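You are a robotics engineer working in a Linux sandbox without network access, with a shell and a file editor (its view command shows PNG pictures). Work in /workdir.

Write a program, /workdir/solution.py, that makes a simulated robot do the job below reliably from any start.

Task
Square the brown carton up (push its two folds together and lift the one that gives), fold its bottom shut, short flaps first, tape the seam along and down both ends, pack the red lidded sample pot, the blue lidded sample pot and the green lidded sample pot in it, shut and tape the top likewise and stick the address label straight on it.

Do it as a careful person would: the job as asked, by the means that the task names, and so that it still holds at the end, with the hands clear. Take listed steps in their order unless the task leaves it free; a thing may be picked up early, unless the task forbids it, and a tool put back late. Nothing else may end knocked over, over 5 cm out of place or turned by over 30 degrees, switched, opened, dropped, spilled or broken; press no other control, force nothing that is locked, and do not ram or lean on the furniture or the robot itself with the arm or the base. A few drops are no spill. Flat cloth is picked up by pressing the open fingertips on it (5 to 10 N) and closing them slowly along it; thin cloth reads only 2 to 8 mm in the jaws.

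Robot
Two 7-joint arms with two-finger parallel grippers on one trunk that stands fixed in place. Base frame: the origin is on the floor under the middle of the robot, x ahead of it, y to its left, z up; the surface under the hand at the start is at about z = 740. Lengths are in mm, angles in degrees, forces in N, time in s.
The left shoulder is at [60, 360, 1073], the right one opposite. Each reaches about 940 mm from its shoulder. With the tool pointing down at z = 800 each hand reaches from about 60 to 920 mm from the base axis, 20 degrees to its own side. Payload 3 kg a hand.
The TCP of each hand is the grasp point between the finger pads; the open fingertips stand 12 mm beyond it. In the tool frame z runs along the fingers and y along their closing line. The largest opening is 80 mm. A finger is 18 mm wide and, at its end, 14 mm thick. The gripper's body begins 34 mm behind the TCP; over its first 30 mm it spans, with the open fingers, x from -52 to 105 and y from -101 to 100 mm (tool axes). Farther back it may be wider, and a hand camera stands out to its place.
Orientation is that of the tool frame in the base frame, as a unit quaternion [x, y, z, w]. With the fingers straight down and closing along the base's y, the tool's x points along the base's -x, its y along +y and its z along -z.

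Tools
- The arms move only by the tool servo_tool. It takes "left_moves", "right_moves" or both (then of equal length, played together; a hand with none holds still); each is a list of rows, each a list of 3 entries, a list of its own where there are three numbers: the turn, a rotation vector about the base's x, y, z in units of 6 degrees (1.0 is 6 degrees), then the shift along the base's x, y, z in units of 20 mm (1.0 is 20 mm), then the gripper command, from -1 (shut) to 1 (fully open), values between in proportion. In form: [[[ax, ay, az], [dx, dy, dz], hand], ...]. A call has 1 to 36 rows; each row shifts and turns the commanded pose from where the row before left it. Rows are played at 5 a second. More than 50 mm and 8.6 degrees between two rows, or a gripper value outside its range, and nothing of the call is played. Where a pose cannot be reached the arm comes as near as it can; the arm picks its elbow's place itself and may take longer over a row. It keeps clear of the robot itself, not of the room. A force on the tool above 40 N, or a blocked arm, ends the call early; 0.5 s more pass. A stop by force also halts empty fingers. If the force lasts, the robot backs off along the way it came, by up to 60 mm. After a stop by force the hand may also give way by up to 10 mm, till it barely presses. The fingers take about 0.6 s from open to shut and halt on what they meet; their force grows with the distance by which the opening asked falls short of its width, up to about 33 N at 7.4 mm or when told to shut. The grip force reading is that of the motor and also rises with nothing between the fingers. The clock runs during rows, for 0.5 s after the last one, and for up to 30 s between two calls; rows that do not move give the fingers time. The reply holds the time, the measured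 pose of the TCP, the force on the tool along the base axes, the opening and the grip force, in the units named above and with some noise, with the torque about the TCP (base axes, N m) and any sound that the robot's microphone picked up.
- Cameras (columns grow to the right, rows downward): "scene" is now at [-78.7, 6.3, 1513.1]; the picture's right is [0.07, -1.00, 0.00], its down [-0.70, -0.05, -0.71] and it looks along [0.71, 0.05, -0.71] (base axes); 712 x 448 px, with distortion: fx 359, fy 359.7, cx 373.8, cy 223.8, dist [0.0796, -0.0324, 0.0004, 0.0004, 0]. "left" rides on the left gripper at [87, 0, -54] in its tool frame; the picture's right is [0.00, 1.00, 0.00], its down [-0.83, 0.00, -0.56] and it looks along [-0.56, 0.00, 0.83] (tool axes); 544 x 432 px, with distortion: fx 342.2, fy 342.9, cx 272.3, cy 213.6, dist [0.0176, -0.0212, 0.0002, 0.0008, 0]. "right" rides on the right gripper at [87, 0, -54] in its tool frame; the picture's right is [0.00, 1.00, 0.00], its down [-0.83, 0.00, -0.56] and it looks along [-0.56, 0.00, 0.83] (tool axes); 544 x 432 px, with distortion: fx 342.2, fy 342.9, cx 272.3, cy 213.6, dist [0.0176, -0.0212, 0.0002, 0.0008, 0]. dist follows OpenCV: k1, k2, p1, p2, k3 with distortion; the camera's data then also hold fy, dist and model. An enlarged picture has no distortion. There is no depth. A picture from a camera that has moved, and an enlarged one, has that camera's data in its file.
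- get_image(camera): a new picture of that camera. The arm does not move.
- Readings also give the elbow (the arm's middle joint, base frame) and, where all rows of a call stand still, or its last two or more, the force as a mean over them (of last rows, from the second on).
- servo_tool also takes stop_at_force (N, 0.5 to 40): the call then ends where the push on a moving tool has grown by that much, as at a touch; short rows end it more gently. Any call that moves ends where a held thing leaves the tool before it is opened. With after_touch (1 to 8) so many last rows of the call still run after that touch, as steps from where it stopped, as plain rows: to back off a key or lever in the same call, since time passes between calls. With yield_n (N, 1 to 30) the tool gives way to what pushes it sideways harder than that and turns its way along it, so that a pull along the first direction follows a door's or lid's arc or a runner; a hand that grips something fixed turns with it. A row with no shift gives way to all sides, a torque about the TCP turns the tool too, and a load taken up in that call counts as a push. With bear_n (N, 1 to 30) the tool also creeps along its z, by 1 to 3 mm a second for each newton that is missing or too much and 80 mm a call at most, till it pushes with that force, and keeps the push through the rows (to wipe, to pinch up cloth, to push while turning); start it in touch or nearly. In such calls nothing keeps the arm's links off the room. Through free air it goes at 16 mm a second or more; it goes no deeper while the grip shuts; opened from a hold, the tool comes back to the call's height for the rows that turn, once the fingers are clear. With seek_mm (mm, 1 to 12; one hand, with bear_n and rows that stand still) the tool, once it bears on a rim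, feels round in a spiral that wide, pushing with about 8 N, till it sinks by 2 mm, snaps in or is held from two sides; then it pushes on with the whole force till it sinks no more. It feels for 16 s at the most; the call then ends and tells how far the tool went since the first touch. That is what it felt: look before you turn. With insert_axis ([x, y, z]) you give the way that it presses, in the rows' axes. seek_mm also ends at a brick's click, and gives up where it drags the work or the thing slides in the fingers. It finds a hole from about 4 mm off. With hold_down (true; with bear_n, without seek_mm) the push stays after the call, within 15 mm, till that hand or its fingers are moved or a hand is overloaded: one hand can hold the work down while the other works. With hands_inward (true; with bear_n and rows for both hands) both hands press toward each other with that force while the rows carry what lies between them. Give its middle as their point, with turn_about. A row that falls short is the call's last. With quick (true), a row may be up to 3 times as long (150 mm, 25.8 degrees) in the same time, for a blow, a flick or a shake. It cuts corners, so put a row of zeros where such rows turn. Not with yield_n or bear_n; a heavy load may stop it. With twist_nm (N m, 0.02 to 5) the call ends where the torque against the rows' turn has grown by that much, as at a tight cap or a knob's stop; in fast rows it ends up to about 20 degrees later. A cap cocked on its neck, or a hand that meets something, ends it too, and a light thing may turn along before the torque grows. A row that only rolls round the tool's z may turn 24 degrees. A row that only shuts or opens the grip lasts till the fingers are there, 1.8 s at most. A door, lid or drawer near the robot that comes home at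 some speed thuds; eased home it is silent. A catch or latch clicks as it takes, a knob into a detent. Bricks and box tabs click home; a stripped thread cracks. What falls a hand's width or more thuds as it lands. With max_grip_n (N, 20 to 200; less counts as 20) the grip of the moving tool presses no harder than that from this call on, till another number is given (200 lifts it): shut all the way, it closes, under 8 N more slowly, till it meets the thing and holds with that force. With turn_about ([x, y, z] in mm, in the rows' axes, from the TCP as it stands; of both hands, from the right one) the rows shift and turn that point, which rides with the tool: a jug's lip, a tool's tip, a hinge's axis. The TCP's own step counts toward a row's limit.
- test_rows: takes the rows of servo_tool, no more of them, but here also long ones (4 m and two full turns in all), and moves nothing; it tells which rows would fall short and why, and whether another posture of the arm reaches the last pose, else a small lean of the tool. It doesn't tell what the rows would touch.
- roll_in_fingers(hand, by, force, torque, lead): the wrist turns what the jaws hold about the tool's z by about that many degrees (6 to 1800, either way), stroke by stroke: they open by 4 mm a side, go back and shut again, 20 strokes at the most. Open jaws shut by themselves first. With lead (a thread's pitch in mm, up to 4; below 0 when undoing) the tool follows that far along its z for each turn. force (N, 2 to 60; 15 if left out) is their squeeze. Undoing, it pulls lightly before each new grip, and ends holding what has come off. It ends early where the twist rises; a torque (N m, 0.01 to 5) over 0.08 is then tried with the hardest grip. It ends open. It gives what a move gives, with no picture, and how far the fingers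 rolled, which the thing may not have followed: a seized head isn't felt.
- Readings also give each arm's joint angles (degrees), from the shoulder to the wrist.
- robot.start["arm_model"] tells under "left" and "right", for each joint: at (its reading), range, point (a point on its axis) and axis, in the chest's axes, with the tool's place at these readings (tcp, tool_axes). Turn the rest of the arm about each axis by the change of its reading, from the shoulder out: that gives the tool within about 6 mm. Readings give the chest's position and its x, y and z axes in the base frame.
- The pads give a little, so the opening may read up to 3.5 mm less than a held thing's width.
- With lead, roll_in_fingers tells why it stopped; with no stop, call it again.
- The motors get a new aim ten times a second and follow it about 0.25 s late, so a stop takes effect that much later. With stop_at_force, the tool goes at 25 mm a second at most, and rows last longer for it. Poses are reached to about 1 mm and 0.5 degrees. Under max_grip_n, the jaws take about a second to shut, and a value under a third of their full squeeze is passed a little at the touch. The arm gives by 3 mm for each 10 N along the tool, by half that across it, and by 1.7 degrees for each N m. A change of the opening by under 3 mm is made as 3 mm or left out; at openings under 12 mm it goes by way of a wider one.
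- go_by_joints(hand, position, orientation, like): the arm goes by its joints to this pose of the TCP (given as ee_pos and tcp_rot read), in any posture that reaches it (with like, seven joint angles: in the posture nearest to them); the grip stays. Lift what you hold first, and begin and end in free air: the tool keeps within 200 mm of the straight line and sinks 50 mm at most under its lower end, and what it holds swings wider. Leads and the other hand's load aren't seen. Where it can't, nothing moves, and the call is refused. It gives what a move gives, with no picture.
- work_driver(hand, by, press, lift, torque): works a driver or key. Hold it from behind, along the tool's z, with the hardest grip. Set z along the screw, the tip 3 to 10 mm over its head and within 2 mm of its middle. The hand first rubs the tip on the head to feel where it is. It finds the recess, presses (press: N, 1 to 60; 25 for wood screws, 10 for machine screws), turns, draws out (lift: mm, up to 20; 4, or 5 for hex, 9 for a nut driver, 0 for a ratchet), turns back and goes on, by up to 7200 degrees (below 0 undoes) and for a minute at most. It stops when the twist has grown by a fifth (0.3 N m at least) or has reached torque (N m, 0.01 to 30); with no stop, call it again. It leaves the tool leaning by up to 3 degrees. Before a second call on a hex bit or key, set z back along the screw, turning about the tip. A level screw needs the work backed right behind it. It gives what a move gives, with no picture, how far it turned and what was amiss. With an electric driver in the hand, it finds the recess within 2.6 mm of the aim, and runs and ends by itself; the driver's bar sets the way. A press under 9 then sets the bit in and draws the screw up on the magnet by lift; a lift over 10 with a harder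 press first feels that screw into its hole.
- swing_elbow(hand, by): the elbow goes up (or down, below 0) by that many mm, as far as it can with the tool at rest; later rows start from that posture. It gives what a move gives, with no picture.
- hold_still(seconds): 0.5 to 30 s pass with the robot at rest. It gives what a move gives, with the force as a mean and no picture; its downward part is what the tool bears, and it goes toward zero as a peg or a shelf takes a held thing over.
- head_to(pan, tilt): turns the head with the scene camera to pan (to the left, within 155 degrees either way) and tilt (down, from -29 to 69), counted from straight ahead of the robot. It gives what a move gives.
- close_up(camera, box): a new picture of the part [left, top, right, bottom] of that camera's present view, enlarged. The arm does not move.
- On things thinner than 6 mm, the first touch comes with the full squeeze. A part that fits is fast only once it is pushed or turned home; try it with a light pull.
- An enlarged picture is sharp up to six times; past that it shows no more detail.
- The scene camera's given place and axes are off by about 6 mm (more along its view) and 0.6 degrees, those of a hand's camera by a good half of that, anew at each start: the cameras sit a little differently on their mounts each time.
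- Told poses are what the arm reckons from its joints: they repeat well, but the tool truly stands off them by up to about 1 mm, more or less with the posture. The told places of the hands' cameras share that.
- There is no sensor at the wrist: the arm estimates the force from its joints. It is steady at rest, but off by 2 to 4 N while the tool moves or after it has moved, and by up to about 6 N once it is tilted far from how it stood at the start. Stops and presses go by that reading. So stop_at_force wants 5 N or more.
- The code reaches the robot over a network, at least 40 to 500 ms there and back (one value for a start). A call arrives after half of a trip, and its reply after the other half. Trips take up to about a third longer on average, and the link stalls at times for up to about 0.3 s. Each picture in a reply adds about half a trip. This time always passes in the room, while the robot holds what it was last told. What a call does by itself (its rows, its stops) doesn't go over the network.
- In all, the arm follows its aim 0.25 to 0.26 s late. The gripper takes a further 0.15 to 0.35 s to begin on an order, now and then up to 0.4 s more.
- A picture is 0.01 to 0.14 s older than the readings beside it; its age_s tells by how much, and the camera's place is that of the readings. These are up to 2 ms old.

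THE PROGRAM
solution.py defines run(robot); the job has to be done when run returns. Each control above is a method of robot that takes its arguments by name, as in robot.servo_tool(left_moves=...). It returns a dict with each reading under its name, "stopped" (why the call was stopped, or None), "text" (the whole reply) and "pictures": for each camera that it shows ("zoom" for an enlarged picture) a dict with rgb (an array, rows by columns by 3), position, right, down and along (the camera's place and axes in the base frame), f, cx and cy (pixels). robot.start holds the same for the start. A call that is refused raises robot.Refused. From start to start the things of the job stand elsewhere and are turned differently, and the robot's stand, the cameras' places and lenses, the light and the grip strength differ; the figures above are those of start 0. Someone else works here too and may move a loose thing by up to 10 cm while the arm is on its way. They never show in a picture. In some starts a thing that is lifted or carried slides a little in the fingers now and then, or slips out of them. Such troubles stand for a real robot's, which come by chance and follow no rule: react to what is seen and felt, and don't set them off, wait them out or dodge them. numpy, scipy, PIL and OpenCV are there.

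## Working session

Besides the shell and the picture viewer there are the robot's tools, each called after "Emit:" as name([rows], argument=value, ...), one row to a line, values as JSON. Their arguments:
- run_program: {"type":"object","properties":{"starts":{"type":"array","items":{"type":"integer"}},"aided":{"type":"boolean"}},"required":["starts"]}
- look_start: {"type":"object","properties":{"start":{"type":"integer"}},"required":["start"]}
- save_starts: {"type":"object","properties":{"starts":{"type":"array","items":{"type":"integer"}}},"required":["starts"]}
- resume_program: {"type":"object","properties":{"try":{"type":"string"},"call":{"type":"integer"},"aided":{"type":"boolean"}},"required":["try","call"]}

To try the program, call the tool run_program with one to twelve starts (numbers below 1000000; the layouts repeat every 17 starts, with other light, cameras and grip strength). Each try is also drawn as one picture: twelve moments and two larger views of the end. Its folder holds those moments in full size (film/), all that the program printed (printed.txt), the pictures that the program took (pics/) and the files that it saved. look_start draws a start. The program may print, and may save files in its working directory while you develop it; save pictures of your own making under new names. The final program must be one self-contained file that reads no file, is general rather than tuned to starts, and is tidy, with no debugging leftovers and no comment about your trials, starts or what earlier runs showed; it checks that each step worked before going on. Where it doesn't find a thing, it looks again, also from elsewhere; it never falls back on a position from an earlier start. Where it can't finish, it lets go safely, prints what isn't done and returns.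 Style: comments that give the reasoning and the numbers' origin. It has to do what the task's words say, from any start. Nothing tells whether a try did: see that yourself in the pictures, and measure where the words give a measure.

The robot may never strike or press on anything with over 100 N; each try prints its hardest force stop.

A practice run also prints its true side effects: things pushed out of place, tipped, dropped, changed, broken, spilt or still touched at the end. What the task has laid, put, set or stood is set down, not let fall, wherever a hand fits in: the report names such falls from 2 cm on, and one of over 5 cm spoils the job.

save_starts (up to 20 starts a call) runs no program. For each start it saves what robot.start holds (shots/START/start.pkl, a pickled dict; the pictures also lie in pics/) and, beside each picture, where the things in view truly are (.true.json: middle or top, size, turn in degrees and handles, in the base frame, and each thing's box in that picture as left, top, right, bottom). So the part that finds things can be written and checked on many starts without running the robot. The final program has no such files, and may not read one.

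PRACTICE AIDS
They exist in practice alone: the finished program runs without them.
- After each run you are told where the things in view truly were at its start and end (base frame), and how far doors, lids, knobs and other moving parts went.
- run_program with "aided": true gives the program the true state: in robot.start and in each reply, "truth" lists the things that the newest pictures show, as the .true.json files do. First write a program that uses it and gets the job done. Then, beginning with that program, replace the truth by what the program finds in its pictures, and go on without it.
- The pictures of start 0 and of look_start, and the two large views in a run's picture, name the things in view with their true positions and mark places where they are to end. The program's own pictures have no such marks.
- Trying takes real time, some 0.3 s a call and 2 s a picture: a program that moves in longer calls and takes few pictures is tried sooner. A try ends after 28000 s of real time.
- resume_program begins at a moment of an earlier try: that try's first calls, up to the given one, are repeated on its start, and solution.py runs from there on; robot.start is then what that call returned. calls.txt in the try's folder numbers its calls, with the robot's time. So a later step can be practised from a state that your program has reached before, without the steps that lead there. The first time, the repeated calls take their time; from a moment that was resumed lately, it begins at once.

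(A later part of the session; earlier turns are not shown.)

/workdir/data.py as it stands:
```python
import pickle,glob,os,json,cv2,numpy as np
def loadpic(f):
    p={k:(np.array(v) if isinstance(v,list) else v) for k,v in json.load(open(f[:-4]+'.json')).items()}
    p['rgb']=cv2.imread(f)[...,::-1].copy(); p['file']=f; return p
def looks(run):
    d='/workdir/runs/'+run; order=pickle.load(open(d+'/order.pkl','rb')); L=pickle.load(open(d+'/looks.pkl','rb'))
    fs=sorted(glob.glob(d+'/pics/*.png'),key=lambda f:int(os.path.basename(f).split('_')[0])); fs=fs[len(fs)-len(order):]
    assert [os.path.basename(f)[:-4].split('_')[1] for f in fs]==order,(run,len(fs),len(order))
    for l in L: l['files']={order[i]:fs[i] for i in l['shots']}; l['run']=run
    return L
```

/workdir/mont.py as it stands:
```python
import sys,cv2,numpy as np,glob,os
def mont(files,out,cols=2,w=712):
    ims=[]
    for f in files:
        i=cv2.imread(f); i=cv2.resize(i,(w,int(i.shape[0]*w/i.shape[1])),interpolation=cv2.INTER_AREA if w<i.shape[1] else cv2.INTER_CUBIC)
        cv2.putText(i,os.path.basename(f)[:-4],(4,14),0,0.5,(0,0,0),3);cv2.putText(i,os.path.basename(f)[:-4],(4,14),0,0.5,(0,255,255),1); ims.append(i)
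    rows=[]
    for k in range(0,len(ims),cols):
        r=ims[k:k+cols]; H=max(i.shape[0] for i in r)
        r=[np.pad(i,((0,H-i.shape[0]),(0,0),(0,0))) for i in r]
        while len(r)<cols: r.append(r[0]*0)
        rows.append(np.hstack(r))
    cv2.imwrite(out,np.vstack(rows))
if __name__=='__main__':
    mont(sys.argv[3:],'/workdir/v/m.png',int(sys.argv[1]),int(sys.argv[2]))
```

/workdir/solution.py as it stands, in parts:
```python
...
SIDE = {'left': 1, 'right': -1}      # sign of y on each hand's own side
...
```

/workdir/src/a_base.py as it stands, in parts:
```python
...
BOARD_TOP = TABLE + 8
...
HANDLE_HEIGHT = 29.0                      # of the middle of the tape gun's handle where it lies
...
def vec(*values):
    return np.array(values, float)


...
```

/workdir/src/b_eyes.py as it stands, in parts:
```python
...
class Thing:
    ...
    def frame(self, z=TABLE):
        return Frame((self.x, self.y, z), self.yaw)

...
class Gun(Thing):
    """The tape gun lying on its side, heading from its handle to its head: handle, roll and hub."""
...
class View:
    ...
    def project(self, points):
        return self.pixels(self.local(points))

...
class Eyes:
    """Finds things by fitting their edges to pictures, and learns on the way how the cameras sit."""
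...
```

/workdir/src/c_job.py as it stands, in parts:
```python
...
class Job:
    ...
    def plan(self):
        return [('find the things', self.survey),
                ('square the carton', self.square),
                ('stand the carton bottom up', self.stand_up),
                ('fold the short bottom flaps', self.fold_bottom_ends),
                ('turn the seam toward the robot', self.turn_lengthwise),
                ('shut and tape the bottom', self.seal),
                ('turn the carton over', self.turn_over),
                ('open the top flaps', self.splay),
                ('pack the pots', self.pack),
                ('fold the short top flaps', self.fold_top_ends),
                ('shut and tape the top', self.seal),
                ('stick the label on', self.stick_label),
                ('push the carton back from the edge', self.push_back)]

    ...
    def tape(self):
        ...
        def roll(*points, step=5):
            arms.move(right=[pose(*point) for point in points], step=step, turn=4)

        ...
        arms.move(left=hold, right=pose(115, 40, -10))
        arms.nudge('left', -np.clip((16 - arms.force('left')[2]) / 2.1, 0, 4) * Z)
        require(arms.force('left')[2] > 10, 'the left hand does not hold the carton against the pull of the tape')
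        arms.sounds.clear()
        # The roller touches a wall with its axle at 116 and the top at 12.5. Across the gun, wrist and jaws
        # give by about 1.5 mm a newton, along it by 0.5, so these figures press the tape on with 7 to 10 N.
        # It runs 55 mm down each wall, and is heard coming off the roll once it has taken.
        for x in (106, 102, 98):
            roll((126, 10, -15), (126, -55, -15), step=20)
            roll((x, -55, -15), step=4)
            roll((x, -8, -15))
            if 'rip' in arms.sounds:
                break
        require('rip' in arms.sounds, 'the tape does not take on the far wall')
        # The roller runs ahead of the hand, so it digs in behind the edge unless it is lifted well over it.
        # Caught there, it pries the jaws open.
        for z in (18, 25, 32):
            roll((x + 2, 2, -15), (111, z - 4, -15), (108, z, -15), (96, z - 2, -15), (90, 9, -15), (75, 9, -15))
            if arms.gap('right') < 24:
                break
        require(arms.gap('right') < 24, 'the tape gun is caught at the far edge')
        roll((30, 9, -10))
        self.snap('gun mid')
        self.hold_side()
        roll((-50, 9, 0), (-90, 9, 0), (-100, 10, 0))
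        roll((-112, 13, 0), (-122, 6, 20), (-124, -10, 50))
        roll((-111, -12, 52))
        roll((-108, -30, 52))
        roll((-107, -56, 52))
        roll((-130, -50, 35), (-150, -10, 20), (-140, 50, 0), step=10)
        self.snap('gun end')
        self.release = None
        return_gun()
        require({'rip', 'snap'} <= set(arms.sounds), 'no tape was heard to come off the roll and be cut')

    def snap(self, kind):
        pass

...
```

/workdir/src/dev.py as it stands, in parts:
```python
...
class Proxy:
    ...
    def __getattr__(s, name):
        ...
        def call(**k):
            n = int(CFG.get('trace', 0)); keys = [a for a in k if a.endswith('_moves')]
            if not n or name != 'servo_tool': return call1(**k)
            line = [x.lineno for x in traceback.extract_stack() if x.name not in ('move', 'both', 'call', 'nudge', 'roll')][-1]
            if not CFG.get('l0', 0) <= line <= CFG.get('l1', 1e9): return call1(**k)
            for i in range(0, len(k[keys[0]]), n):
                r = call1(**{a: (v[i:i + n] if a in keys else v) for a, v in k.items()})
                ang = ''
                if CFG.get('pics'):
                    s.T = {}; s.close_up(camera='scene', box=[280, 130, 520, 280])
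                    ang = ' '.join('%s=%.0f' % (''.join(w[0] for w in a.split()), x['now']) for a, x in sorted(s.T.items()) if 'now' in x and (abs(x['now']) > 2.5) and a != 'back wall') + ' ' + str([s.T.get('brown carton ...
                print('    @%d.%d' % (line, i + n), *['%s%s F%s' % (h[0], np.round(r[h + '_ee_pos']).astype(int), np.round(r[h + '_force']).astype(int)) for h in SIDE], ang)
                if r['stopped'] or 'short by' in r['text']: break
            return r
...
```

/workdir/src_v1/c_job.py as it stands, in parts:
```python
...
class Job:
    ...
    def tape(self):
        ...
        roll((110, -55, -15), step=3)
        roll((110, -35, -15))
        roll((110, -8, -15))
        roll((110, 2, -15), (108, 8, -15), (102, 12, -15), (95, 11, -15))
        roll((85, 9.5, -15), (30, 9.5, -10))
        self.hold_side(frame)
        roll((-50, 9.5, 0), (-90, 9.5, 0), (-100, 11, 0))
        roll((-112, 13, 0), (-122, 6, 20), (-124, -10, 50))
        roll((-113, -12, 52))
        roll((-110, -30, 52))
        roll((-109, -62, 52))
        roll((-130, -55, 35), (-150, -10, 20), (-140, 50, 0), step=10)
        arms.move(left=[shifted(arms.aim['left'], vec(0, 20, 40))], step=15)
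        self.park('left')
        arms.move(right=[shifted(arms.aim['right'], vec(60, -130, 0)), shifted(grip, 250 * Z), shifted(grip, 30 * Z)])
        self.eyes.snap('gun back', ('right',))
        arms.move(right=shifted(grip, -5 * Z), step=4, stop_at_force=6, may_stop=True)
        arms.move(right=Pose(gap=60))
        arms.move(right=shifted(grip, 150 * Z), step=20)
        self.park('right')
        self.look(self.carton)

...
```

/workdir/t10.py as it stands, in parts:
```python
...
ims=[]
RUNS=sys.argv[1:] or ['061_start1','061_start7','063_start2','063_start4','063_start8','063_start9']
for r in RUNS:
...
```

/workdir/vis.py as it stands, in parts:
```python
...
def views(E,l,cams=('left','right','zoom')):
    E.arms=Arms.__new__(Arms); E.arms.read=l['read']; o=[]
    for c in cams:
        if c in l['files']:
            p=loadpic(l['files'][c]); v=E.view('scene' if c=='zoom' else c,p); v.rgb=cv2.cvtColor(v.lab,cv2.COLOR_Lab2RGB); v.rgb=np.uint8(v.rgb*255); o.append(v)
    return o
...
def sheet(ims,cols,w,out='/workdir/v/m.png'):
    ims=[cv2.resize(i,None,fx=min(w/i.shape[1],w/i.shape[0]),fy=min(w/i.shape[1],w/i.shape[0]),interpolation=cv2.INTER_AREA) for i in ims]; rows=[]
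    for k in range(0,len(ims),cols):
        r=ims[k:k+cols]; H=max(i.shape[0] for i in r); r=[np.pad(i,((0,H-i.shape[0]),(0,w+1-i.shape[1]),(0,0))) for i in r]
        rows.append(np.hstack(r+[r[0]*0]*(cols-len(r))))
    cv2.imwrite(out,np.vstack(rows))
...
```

Emit:
resume_program(try="068_start10", call=88, aided=true)

```text
start 10: the program ran to its end; ended at 297 s after 71 calls; force stops 0; side effects: none; picture: runs/069_start10/film.png
truly, at the start (base frame, mm): brown carton middle [675.0, 57.0, 742.0], turned -92.0 degrees; red lidded sample pot middle [587.0, -212.0, 770.0], turned -92.0 degrees; brown carton inside top [626.0, 59.0, 813.0], turned -92.0 degrees; blue lidded sample pot middle [667.0, -215.0, 770.0], turned -92.0 degrees; green lidded sample pot middle [746.0, -218.0, 770.0], turned -92.0 degrees; address label middle [757.0, 294.0, 823.0], turned -97.0 degrees; brown carton left bottom flap middle [589.0, 90.0, 748.0], turned to 0.0 degrees (shut 90.0, open 0.0); brown carton front bottom flap middle [584.0, 60.0, 742.0], turned to 0.0 degrees (shut 90.0, open 0.0); brown carton left wall middle [676.0, 87.0, 748.0], turned to 2.0 degrees (shut 90.0, open 0.0); brown carton right bottom flap middle [583.0, -110.0, 744.0], turned to -0.0 degrees (shut 90.0, open 0.0); brown carton back bottom flap middle [580.0, -80.0, 751.0], turned to 0.0 degrees (shut 90.0, open 0.0); red tape gun middle [700.0, -341.0, 777.0], turned -2.0 degrees; brown carton left top flap middle [764.0, 85.0, 748.0], turned to 0.0 degrees (shut 90.0, open 0.0); sample board middle [708.0, -302.0, 744.0], turned -92.0 degrees; brown carton right wall middle [671.0, -113.0, 744.0], turned to 2.0 degrees (shut 90.0, open 0.0); brown carton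 back wall middle [672.0, -83.0, 751.0], turned to 178.0 degrees (shut 90.0, open 0.0)
truly, at the end (base frame, mm): brown carton middle [599.0, -70.0, 866.0], turned -2.0 degrees; red lidded sample pot middle [587.0, -212.0, 770.0], turned -93.0 degrees; brown carton inside top [602.0, 2.0, 916.0], turned -2.0 degrees; blue lidded sample pot middle [666.0, -215.0, 770.0], turned -93.0 degrees; green lidded sample pot middle [746.0, -219.0, 770.0], turned -92.0 degrees; address label middle [757.0, 294.0, 823.0], turned -97.0 degrees; brown carton front bottom flap middle [601.0, -34.0, 922.0], turned to 90.3 degrees (shut 90.0, open 0.0); brown carton back bottom flap middle [610.0, 38.0, 922.0], turned to 90.3 degrees (shut 90.0, open 0.0); brown carton left bottom flap middle [539.0, 3.0, 918.0], turned to 90.7 degrees (shut 90.0, open 0.0); brown carton back wall middle [612.0, 74.0, 866.0], turned to 92.8 degrees (shut 90.0, open 0.0); brown carton right bottom flap middle [672.0, 1.0, 918.0], turned to 90.4 degrees (shut 90.0, open 0.0); brown carton left wall middle [504.0, 7.0, 866.0], turned to 87.2 degrees (shut 90.0, open 0.0); brown carton right wall middle [707.0, -2.0, 866.0], turned to 87.2 degrees (shut 90.0, open 0.0); brown carton front top flap middle [599.0, -69.0, 775.0], turned to 0.4 degrees (shut 90.0, open 0.0); brown carton left top flap middle [504.0, 7.0, 779.0], turned to 0.0 degrees (shut 90.0, open 0.0); brown carton back top flap middle [612.0, 73.0, 775.0], turned to 1.4 degrees (shut 90.0, open 0.0)
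truly, parts that move: brown carton left bottom flap turns from 90 (shut) to 0 (open) degrees: 0 at the start, 0 to 172 on the way, 90.7 at the end; brown carton front bottom flap turns from 90 (shut) to 0 (open) degrees: 0 at the start, -0.4 to 90.4 on the way, 90.3 at the end; brown carton left wall turns from 90 (shut) to 0 (open) degrees: 2 at the start, 2 to 135 on the way, 87.2 at the end; brown carton right bottom flap turns from 90 (shut) to 0 (open) degrees: -0 at the start, -0 to 172 on the way, 90.4 at the end; brown carton back bottom flap turns from 90 (shut) to 0 (open) degrees: 0 at the start, 0 to 90.4 on the way, 90.3 at the end; brown carton left top flap turns from 90 (shut) to 0 (open) degrees: 0 at the start, 0 to 0 on the way, 0 at the end; brown carton right wall turns from 90 (shut) to 0 (open) degrees: 2 at the start, 2 to 135 on the way, 87.2 at the end; brown carton back wall turns from 90 (shut) to 0 (open) degrees: 178 at the start, 45 to 178 on the way, 92.8 at the end
5 shut and tape the bottom [call 88 t170]
   look hold_seam flaps [605.8 4.9 -4.9 87.4 90. 90. 42.4 90. ] err [ 0.3 0.3 -0.2 -0.5 -0.5 -0.7 -0. -0.3] q 0.43
   look hold_seam flaps [604.8 1.2 -2.4 87.3 90. 90. 90. 90. ] err [-0.2 -0.3 0.1 -0.4 -0.4 -0.7 -0.3 -0.3] q 0.50
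   joints right [33.1, -10.0, -28.7, 127.2, -5.1, 61.3, 7.7] -> [1.9, -8.3, 1.5, 126.7, 0.2, 61.6, 3.0] off [-0.8 -0.4  0.2] 1.7s 
   find approach tape gun [ 605.1 -354.4 -2.7] err [ 0.1 0.6 -0.7] q 0.84 best 0.74
   still tape gun [ 606.9 -354.6 -2.5] err [ 1.9 0.4 -0.5] q 0.81 d 1.9
    gun lifted [-0.1 -0.1  0.2] y 0 22.1 FL [-4.6 -0.8 15.4] [599.0, -70.0, 866.0]
    gun aside [ 0.3 -0.6  0.5] y 0 21.8 FL [-5.6 -0.1 16.5] [599.0, -70.0, 866.0]
   in hand held [-0.3 -1. 0.7] q 0.53
    @1374.3 l[538   9 938] F[-5  0 16] r[ 790   -4 1085] F[ 3 -2 -7] 
    @1374.6 l[538   9 938] F[-5  0 16] r[ 792   -3 1097] F[ 1  0 -8] 
    @1374.9 l[538   9 938] F[-4  0 15] r[ 781   -3 1099] F[ 1 -1 -8] 
    @1374.12 l[538   9 938] F[-4  0 15] r[ 772   -3 1097] F[ 2 -1  4] 
    @1374.15 l[538   9 938] F[-4  0 15] r[ 756   -2 1096] F[ 2 -1  4] 
    @1378.3 l[538   9 938] F[-4  0 15] r[ 742   -1 1098] F[3 1 2] 
    @1378.6 l[538   9 938] F[-4  0 15] r[ 727   -1 1099] F[ 1 -1  4] 
    @1378.9 l[538   9 938] F[-4  0 15] r[ 712    0 1101] F[2 0 5] 
    @1378.12 l[538   9 938] F[-3  0 14] r[ 698    1 1102] F[3 0 5] 
    gun mid [-1.2 -0.4  0.3] y 2 22.1 FL [-3.4 -0.1 14.5] [599.0, -70.0, 866.0]
    gun end [-2.3 -0.1  0.3] y 0 21.8 FL [-2.8  1.3 15.5] [599.0, -70.0, 866.0]
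   heard 149 ('return_gun', 1339)  snap
   look seal flaps [605.6 1.4 -2.5 87. 90. 90. 90. 90. ] err [ 0.1 -0.7 0.2 -0.5 -0.4 -0.7 -0.3 -0.3] q 0.36
   fmax 17 9 ['rip', 'rip', 'rip', 'rip', 'rip', 'rip', 'rip', 'rip', 'rip', 'snap']
```

```bash
cd /workdir; grep -h "heard" runs/068_start{0,11,12}/log.txt; python3 - <<'P'
from vis import *
ims=[]
L=looks('069_start10')
l=L[-1]
im=cv2.imread(l['files']['zoom']); h,w=im.shape[:2]; ims.append(np.uint8(255*(im[int(h*.3):,int(w*.25):int(w*.75)]/255.)**0.6))
L=looks('063_start8')
l=[l for l in L if l['kind']=='seek'][0]
E=Eyes(None); E.mounts[:]=l['mounts']; V=views(E,l); g=Gun(608,-376,-1)
fr=g.frame(BOARD_TOP+HANDLE_HEIGHT+25)
v=V[0]; xs,ys=np.meshgrid(np.arange(60,300,0.3),np.arange(110,-90,-0.3))
P=np.array([fr.origin+fr.R@vec(x,y,0) for x,y in zip(xs.ravel(),ys.ravel())]); px=v.project(P).astype(np.float32).reshape(xs.shape+(2,))
im=cv2.remap(v.rgb[...,::-1].copy(),px[...,0],px[...,1],cv2.INTER_CUBIC)
for x in range(60,300,20): cv2.putText(im,str(x),(int((x-60)/.3),12),0,.4,(0,255,255)); cv2.line(im,(int((x-60)/.3),0),(int((x-60)/.3),5),(0,255,255))
for y in range(-80,110,20): cv2.putText(im,str(y),(0,int((110-y)/.3)),0,.4,(0,255,255))
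cv2.circle(im,(int((234.8-60)/.3),int((110+33.1)/.3)),int(12.5/.3),(255,0,255))
ims.append(im); sheet(ims,2,600)
P
```

```text
   heard 138 ('tape', 1378)  snap
   heard 301 ('tape', 1365)  rip, snap, rip
   heard 302 ('tape', 1366)  snap, rip, rip
   heard 313 ('tape', 1377)  rip, snap, rip
   heard 314 ('tape', 1378)  snap
   heard 138 ('tape', 1378)  snap
   heard 302 ('tape', 1365)  rip, snap, rip
   heard 303 ('tape', 1366)  snap, rip, rip
   heard 314 ('tape', 1377)  rip, snap, rip
   heard 315 ('tape', 1378)  snap
   heard 137 ('tape', 1378)  snap
   heard 293 ('tape', 1366)  snap, rip, rip
!   heard 296 ('hold_side', 1307)  snap, thud, thud, thud
```

View /workdir/v/m.png

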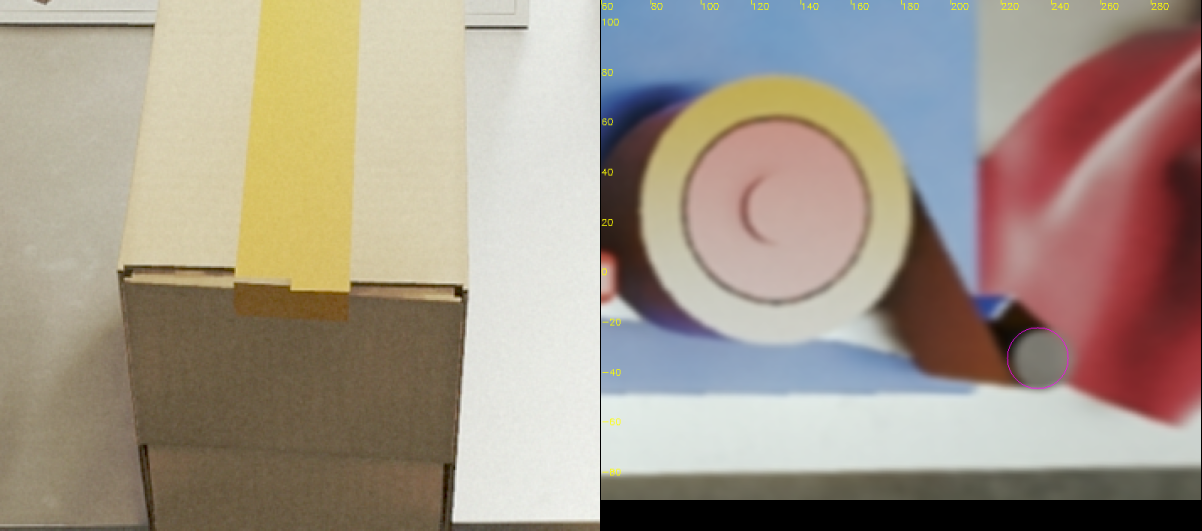

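```bash
cd /workdir; python3 - <<'P'
p='src/c_job.py'; s=open(p).read()
a=s.index("        roll((-111, -12, 52))"); b=s.index("        self.snap('gun end')")
s=s[:a]+'''        roll((-113, -12, 52))
        roll((-110, -30, 52))
        roll((-109, -48, 52))
        roll((-112, -48, 44), (-115, -48, 36), (-117, -48, 28), (-119, -48, 20))
        roll((-135, -45, 25), (-150, -10, 20), (-140, 50, 0), step=10)
'''+s[b:]
s=s.replace("roll((126, 10, -15), (126, -55, -15), step=20)\n            roll((x, -55, -15), step=4)","roll((126, 10, -15), (126, -46, -15), step=20)\n            roll((x, -46, -15), step=4)")
open(p,'w').write(s)
p='src/dev.py'; s=open(p).read()
s=s.replace("for h in SIDE], ang)","for h in SIDE], r['right_finger_gap'], ang)")
open(p,'w').write(s)
P
./mk stop=6 gunx=3 trace=1 l0=1383 l1=1386 from 68:10 5; sed -n 1383,1386p solution.py
```

```text
resume 068_start10 call 88
        roll((-113, -12, 52))
        roll((-110, -30, 52))
        roll((-109, -48, 52))
        roll((-112, -48, 44), (-115, -48, 36), (-117, -48, 28), (-119, -48, 20))
```

Emit:
resume_program(try="068_start10", call=88)

```text
start 10: the program ran to its end; ended at 310 s after 91 calls; force stops 0; side effects: none; picture: runs/070_start10/film.png
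truly, at the start (base frame, mm): brown carton middle [675.0, 57.0, 742.0], turned -92.0 degrees; red lidded sample pot middle [587.0, -212.0, 770.0], turned -92.0 degrees; brown carton inside top [626.0, 59.0, 813.0], turned -92.0 degrees; blue lidded sample pot middle [667.0, -215.0, 770.0], turned -92.0 degrees; green lidded sample pot middle [746.0, -218.0, 770.0], turned -92.0 degrees; address label middle [757.0, 294.0, 823.0], turned -97.0 degrees; brown carton left bottom flap middle [589.0, 90.0, 748.0], turned to 0.0 degrees (shut 90.0, open 0.0); brown carton front bottom flap middle [584.0, 60.0, 742.0], turned to 0.0 degrees (shut 90.0, open 0.0); brown carton left wall middle [676.0, 87.0, 748.0], turned to 2.0 degrees (shut 90.0, open 0.0); brown carton right bottom flap middle [583.0, -110.0, 744.0], turned to -0.0 degrees (shut 90.0, open 0.0); brown carton back bottom flap middle [580.0, -80.0, 751.0], turned to 0.0 degrees (shut 90.0, open 0.0); red tape gun middle [700.0, -341.0, 777.0], turned -2.0 degrees; brown carton left top flap middle [764.0, 85.0, 748.0], turned to 0.0 degrees (shut 90.0, open 0.0); sample board middle [708.0, -302.0, 744.0], turned -92.0 degrees; brown carton right wall middle [671.0, -113.0, 744.0], turned to 2.0 degrees (shut 90.0, open 0.0); brown carton back wall middle [672.0, -83.0, 751.0], turned to 178.0 degrees (shut 90.0, open 0.0)
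truly, at the end (base frame, mm): brown carton middle [600.0, -69.0, 866.0], turned -2.0 degrees; red lidded sample pot middle [587.0, -212.0, 770.0], turned -93.0 degrees; brown carton inside top [602.0, 2.0, 916.0], turned -2.0 degrees; blue lidded sample pot middle [666.0, -216.0, 770.0], turned -93.0 degrees; green lidded sample pot middle [745.0, -219.0, 770.0], turned -92.0 degrees; address label middle [757.0, 294.0, 823.0], turned -97.0 degrees; brown carton front bottom flap middle [601.0, -34.0, 922.0], turned to 90.3 degrees (shut 90.0, open 0.0); brown carton back bottom flap middle [610.0, 38.0, 922.0], turned to 90.3 degrees (shut 90.0, open 0.0); brown carton left bottom flap middle [539.0, 3.0, 918.0], turned to 90.7 degrees (shut 90.0, open 0.0); brown carton back wall middle [611.0, 74.0, 866.0], turned to 92.7 degrees (shut 90.0, open 0.0); brown carton right bottom flap middle [672.0, 1.0, 918.0], turned to 90.4 degrees (shut 90.0, open 0.0); brown carton left wall middle [504.0, 6.0, 866.0], turned to 87.3 degrees (shut 90.0, open 0.0); brown carton right wall middle [707.0, -1.0, 866.0], turned to 87.3 degrees (shut 90.0, open 0.0); brown carton front top flap middle [600.0, -69.0, 775.0], turned to 0.3 degrees (shut 90.0, open 0.0); brown carton left top flap middle [504.0, 6.0, 779.0], turned to 0.0 degrees (shut 90.0, open 0.0); brown carton back top flap middle [611.0, 73.0, 775.0], turned to 1.5 degrees (shut 90.0, open 0.0)
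truly, parts that move: brown carton left bottom flap turns from 90 (shut) to 0 (open) degrees: 0 at the start, 0 to 90.8 on the way, 90.7 at the end; brown carton front bottom flap turns from 90 (shut) to 0 (open) degrees: 0 at the start, -0.3 to 90.4 on the way, 90.3 at the end; brown carton left wall turns from 90 (shut) to 0 (open) degrees: 2 at the start, 2 to 87.3 on the way, 87.3 at the end; brown carton right bottom flap turns from 90 (shut) to 0 (open) degrees: -0 at the start, -0 to 90.5 on the way, 90.4 at the end; brown carton back bottom flap turns from 90 (shut) to 0 (open) degrees: 0 at the start, 0 to 90.4 on the way, 90.3 at the end; brown carton left top flap turns from 90 (shut) to 0 (open) degrees: 0 at the start, 0 to 0 on the way, 0 at the end; brown carton right wall turns from 90 (shut) to 0 (open) degrees: 2 at the start, 2 to 87.3 on the way, 87.3 at the end; brown carton back wall turns from 90 (shut) to 0 (open) degrees: 178 at the start, 92.7 to 178 on the way, 92.7 at the end
   in hand held [ 0.8 -0.4 0.6] q 0.50
    @1383.1 l[607  55 938] F[-6  0 16] r[ 372   14 1049] F[ 1  0 -5] 21.8 
    @1383.2 l[607  55 938] F[-4  0 15] r[ 374   14 1045] F[-5  1 -7] 22.4 
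    @1384.1 l[607  55 938] F[-5  0 16] r[ 374   15 1041] F[-2  1 -5] 22.4 
    @1384.2 l[607  55 938] F[-5  0 16] r[ 375   15 1036] F[-3  0 -5] 22.4 
    @1384.3 l[607  55 938] F[-5  0 16] r[ 376   14 1032] F[-6  0 -5] 22.7 
    @1384.4 l[607  55 938] F[-5  0 16] r[ 377   14 1027] F[-4  0 -6] 22.7 
    @1385.1 l[607  55 938] F[-5  0 15] r[ 377   14 1023] F[-4  0 -6] 22.7 
    @1385.2 l[607  55 938] F[-5  0 15] r[ 378   15 1018] F[-3 -1 -6] 22.7 
    @1385.3 l[607  55 938] F[-5  0 16] r[ 378   14 1014] F[-3  0 -6] 22.7 
    @1385.4 l[607  55 938] F[-4  0 15] r[ 378   14 1009] F[-4 -2 -6] 22.7 
    @1386.1 l[607  55 938] F[-5  0 16] r[ 381   14 1012] F[-3 -2 -8] 22.7 
    @1386.2 l[607  55 938] F[-5  0 16] r[ 385   14 1016] F[-2  0 -8] 22.7 
    @1386.3 l[607  55 938] F[-5  0 16] r[ 388   14 1018] F[-2 -1 -7] 22.7 
    @1386.4 l[607  55 938] F[-5  1 16] r[ 392   13 1022] F[ 0  0 -7] 22.7 
    @1386.5 l[607  55 938] F[-5  0 16] r[ 395   13 1024] F[-1  0 -8] 22.7 
    @1386.6 l[607  55 938] F[-6  1 16] r[ 399   13 1026] F[ 0 -2 -6] 22.7 
    @1386.7 l[607  55 938] F[-5  0 16] r[ 403   13 1029] F[-2 -2 -7] 22.7 
    @1386.8 l[607  55 938] F[-5  0 16] r[ 406   13 1031] F[-1  0 -8] 22.7 
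    @1386.9 l[607  55 938] F[-5  0 16] r[ 410   13 1034] F[-3 -1 -6] 22.7 
    @1386.10 l[607  55 938] F[-5  0 16] r[ 414   13 1036] F[-2 -1 -6] 22.7 
    @1386.11 l[607  55 938] F[-5  0 16] r[ 418   13 1038] F[ 0 -1 -6] 22.7 
    @1386.12 l[607  55 938] F[-4  0 16] r[ 422   12 1040] F[-3 -2 -6] 22.7 
    @1386.13 l[607  55 938] F[-5  0 16] r[ 426   12 1042] F[-4 -1 -4] 22.7 
    @1386.14 l[607  55 938] F[-4  0 15] r[ 430   13 1044] F[-5  0 -3] 22.7 
    @1386.15 l[607  55 938] F[-4  0 15] r[ 433   13 1046] F[-7 -1 -2] 22.7 
    @1386.16 l[607  55 938] F[-4  0 15] r[ 437   13 1048] F[-8  0  0] 22.7 
    @1386.17 l[607  55 938] F[-3  0 15] r[ 441   13 1050] F[-9  0  2] 23.0 
    @1386.18 l[607  55 938] F[-3  0 15] r[ 446   13 1051] F[-11   1   2] 23.0 
    @1386.19 l[608  55 938] F[-3  0 14] r[ 450   14 1053] F[-10  -1   5] 23.4 
    @1386.20 l[608  55 938] F[-2  0 14] r[ 454   13 1054] F[-10   0   6] 23.4 
   heard 169 ('return_gun', 1339)  snap
   look seal flaps [605.3 1.5 -1.9 86.9 90. 90. 90. 90. ] q 0.36
   fmax 18 12 ['rip', 'rip', 'rip', 'rip', 'rip', 'rip', 'rip', 'rip', 'rip', 'snap']
```

```bash
cd /workdir; cat > tails.py <<'P'
from data import *
from mont import mont
import sys
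fs=[]
for r in sys.argv[1:]:
  L=looks(r)
  S=[l for l in L if l['who'][-2:]==['seal','look'] and 'zoom' in l['files']]+[l for l in L if l['who'][-2:]==['turn_over','look'] and 'zoom' in l['files']][1:2]
  for l in sorted(S,key=lambda l:l['n']):
    im=cv2.imread(l['files']['zoom']); h,w=im.shape[:2]
    im=np.uint8(255*(im[int(h*.12):,int(w*.3):int(w*.7)]/255.)**0.55)
    f='v/%s_%d.png'%(r.replace('_start','s'),l['n']); cv2.imwrite(f,im); fs.append(f)
mont(fs,'v/m.png',min(len(fs),12),min(200,1800//min(len(fs),12)))
P
python3 tails.py 068_start0 068_start11 066_start7 067_start7 070_start10; grep -h "rip" runs/068_start{0,11}/log.txt | grep fmax
```

```text
   fmax 16 12 ['rip', 'rip', 'rip', 'rip', 'rip', 'rip', 'rip', 'rip', 'rip', 'rip', 'rip', 'rip', 'snap']
   fmax 20 15 ['rip', 'snap', 'rip', 'snap', 'rip', 'rip', 'rip', 'rip', 'rip', 'rip', 'rip', 'rip', 'rip', 'rip', 'rip', 'snap', 'rip', 'snap']
   fmax 20 10 ['rip', 'rip', 'rip', 'rip', 'rip', 'rip', 'rip', 'rip', 'rip', 'rip', 'rip', 'rip', 'snap']
   fmax 22 9 ['rip', 'snap', 'rip', 'snap', 'rip', 'rip', 'rip', 'rip', 'rip', 'rip', 'rip', 'rip', 'rip', 'rip', 'rip', 'rip', 'snap', 'rip', 'snap']
```

View /workdir/v/m.png

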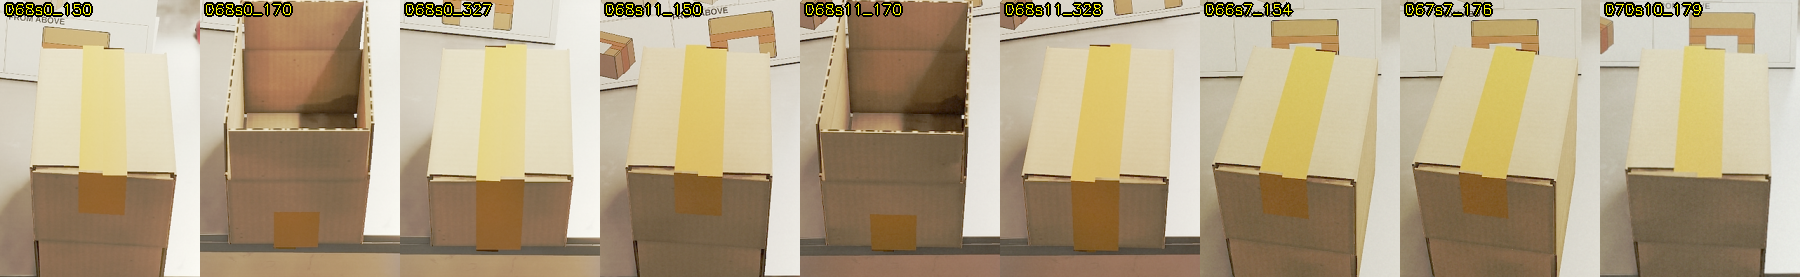

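```bash
cd /workdir && wc -l src/*.py && cat mk && cat src/a_base.py
```

```text
  216 src/a_base.py
  511 src/b_eyes.py
  789 src/c_job.py
  171 src/dev.py
 1687 total
#!/bin/bash
# mk [truth] [stop=N] [from RUN STAGE] | final
cd /workdir
python3 - "$@" <<'P'
import sys,json,glob,pickle
a=sys.argv[1:]; cfg={}
src=''.join(open('src/'+f).read() for f in ('a_base.py','b_eyes.py','c_job.py'))
if 'final' not in a: src+=open('src/dev.py').read()
for i,x in enumerate(a):
    if x in('truth','joints','quiet'): cfg[x]=1
    if '=' in x: k,v=x.split('='); cfg[k]=float(v)
    if x=='from':
        r=(a[i+1]+':*').split(':'); d=glob.glob('runs/%03d_start%s'%(int(r[0]),r[1]))[0]; cfg['state']='/workdir/%s/state%02d.pkl'%(d,int(a[i+2]))
        print('resume',d[5:],'call',pickle.load(open(cfg['state'],'rb'))['n'])
json.dump(cfg,open('cfg.json','w')); open('solution.py','w').write(src); compile(src,'s','exec')
P
"""Squares a flat carton, tapes its bottom, packs three pots, tapes its top and labels it.

Lengths are in mm, angles in degrees, forces in N.
"""
from collections import namedtuple
from dataclasses import dataclass, replace
from itertools import product

import cv2
import numpy as np
from scipy.spatial.transform import Rotation

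X, Y, Z = np.eye(3)
SIDE = {'left': 1, 'right': -1}      # sign of y on each hand's own side

TABLE = 740.0
BOARD_TOP = TABLE + 8

# The carton, as measured: inside length and width, card thickness, flap height, and the distance
# of the flaps' creases from the middle of the walls (the short flaps fold in under the long ones).
LENGTH, WIDTH, CARD, FLAP = 200.0, 140.0, 3.5, 70.0
LONG_CREASE, SHORT_CREASE = 55.5, 51.75
HALF_L, HALF_W = (LENGTH + CARD) / 2, (WIDTH + CARD) / 2      # from the axis to the creases
CREASE_Z = {'flaps': TABLE + 71 + 2 * LONG_CREASE, 'bottom': TABLE + CARD / 2 + 2 * LONG_CREASE}
FLAT_LEFT, FLAT_RIGHT = -101.0, 241.0     # the flat carton's folds, from the middle of its lower wall

POT_RADIUS, POT_HEIGHT = 24.0, 43.0
HANDLE_HEIGHT = 29.0                      # of the middle of the tape gun's handle where it lies
FEEDER_TOP = BOARD_TOP + 75
LABEL_LENGTH, LABEL_WIDTH = 100.0, 76.0

# The gripper: the fingertips stand TIP beyond the TCP and are 2 * FINGER wide and THICK thick.
TIP, FINGER, THICK = 12.5, 9.0, 14.0
CAMERA_AT = np.array([87.0, 0, -54])


class Failed(Exception):
    """A step did not go as planned."""


def require(condition, trouble):
    if not condition:
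        raise Failed(trouble)


# ---------------------------------------------------------------------------------------- geometry

def vec(*values):
    return np.array(values, float)


def unit(v):
    return np.asarray(v, float) / np.linalg.norm(v)


def cosd(angle):
    return np.cos(np.radians(angle))


def sind(angle):
    return np.sin(np.radians(angle))


def rot(axis, angle):
    return Rotation.from_rotvec(np.radians(angle) * axis).as_matrix()


def turn_of(R):
    """Rotation vector in degrees."""
    return np.degrees(Rotation.from_matrix(R).as_rotvec())


def nearest(angle, wanted, period):
    """The angle, changed by whole periods to lie as near as it can to the wanted one."""
    return wanted + (angle - wanted + period / 2) % period - period / 2


def steps(first, last, step):
    return np.linspace(first, last, max(2, int(np.ceil(abs(last - first) / step)) + 1))


def down(camera):
    """Fingers straight down, with the hand camera (the tool's x) on the given level side."""
    return np.column_stack([camera, np.cross(-Z, camera), -Z])


def leaning(side, angle, camera):
    """As down(), with the wrist leaning to the left (side 1) or right (side -1)."""
    return rot(X, -side * angle) @ down(camera)


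DOWN = down(-X)

# A waypoint of the TCP; what is left out stays as it was.
Pose = namedtuple('Pose', 'p R gap', defaults=(None, None, None))


class Frame:
    """Axes that stand on the table, turned by yaw about the vertical."""

    def __init__(self, origin, yaw):
        self.origin, self.R = np.asarray(origin, float), rot(Z, yaw)

    def point(self, x, y, z):
        return self.origin + self.R @ vec(x, y, z)

    def local(self, point):
        return self.R.T @ (point - self.origin)

    def tips(self, at, R, gap, x=0.0, y=0.0):
        """The pose that brings the point (x, y) of the fingertips' plane to a place in this frame."""
        R = self.R @ R
        return Pose(self.point(*at) - R @ vec(x, y, TIP), R, gap)


def shifted(pose, by):
    return pose._replace(p=pose.p + by)


# -------------------------------------------------------------------------------------------- arms

class Arms:
    """Moves the hands through waypoints and keeps track of what they were last told."""

    def __init__(self, robot):
        self.robot = robot
        self.read = robot.start
        self.sounds = []
        self.aim = {hand: Pose(self.place(hand), self.attitude(hand), 80.0) for hand in SIDE}

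    def place(self, hand):
        return np.array(self.read[hand + '_ee_pos'], float)

    def attitude(self, hand):
        return Rotation.from_quat(self.read[hand + '_tcp_rot']).as_matrix()

    def force(self, hand):
        return np.array(self.read[hand + '_force'], float)

    def gap(self, hand):
        return self.read[hand + '_finger_gap']

    def call(self, tool, **arguments):
        self.read = getattr(self.robot, tool)(**arguments)
        for line in self.read['text'].split('\n'):
            if line.startswith('heard:'):
                self.sounds += [sound.strip() for sound in line[6:].split(',')]
        return self.read

    def adopt(self, hand):
        """Takes the measured pose for the commanded one, as the robot does after a stop."""
        self.aim[hand] = Pose(self.place(hand), self.attitude(hand), self.aim[hand].gap)

    def unwind(self, hand, limit):
        """Near the shoulder, the arm's first and third joints wind up against each other till one of
        them is at its end. Past the limit they are turned back, which needs free air round the hand."""
        joints, aim = self.read[hand + '_joint angles'], self.aim[hand]
        if max(abs(joints[0]), abs(joints[2])) > limit:
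            self.call('go_by_joints', hand=hand, position=aim.p.tolist(), like=[0, 0, 0, joints[3], 0, 60, joints[6]],
                      orientation=Rotation.from_matrix(aim.R).as_quat().tolist())
        if np.linalg.norm(self.place(hand) - aim.p) > 2.5:
            self.adopt(hand)

    def move(self, step=40, turn=8, may_stop=False, **arguments):
        """Plays left= and/or right= (a Pose or a list of them) in rows of at most step mm and turn
        degrees. Returns whether the robot stopped early, which is an error unless may_stop is set."""
        paths = {hand: arguments.pop(hand) for hand in SIDE if hand in arguments}
        paths = {hand: [path] if isinstance(path, Pose) else path for hand, path in paths.items()}
        aim, rows = dict(self.aim), {hand: [] for hand in paths}
        for index in range(max(map(len, paths.values()))):
            goals = {}
            for hand, path in paths.items():
                given = path[index] if index < len(path) else Pose()
                goals[hand] = Pose(*(old if new is None else new for old, new in zip(aim[hand], given)))
            count = max(self._rows_needed(aim[hand], goals[hand], step, turn) for hand in paths)
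            for hand in paths:
                rows[hand] += self._rows(aim[hand], goals[hand], count)
            aim.update(goals)
        for first in range(0, max(map(len, rows.values())), 36):
            batch = {hand + '_moves': rows[hand][first:first + 36] for hand in paths}
            reply = self.call('servo_tool', **batch, **arguments)
            short = 'short by' in reply['text']
            if reply['stopped'] or short:
                self.aim = aim
                for hand in SIDE if reply['stopped'] else paths:      # a stop also slackens the other hand
                    self.adopt(hand)
                if short or not may_stop:
                    raise Failed(reply['stopped'] or 'a pose was out of reach')
                return True
        self.aim = aim
        return False

    def both(self, pose, values, **arguments):
        """Moves both hands through pose(side, value) for each of the values."""
        paths = {hand: [pose(side, *np.atleast_1d(value)) for value in values] for hand, side in SIDE.items()}
        return self.move(**paths, **arguments)

    def nudge(self, hand, by, **arguments):
        return self.move(**{hand: shifted(self.aim[hand], by)}, **arguments)

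    @staticmethod
    def _rows_needed(start, goal, step, turn):
        angle = np.linalg.norm(turn_of(goal.R @ DOWN.T) - turn_of(start.R @ DOWN.T))
        return max(1, int(np.ceil(max(np.linalg.norm(goal.p - start.p) / step, angle / turn) - 1e-6)))

    @staticmethod
    def _rows(start, goal, count):
        # Attitudes are blended as turns away from DOWN, so the wrist always rolls through the middle
        # of its range and never the other way round into its stop.
        turns = np.linspace(turn_of(start.R @ DOWN.T), turn_of(goal.R @ DOWN.T), count + 1)
        attitudes = Rotation.from_rotvec(np.radians(turns))
        turns = np.degrees((attitudes[1:] * attitudes[:-1].inv()).as_rotvec())
        shift = (goal.p - start.p) / count
        return [[(turn / 6).tolist(), (shift / 20).tolist(), goal.gap / 40 - 1] for turn in turns]
```

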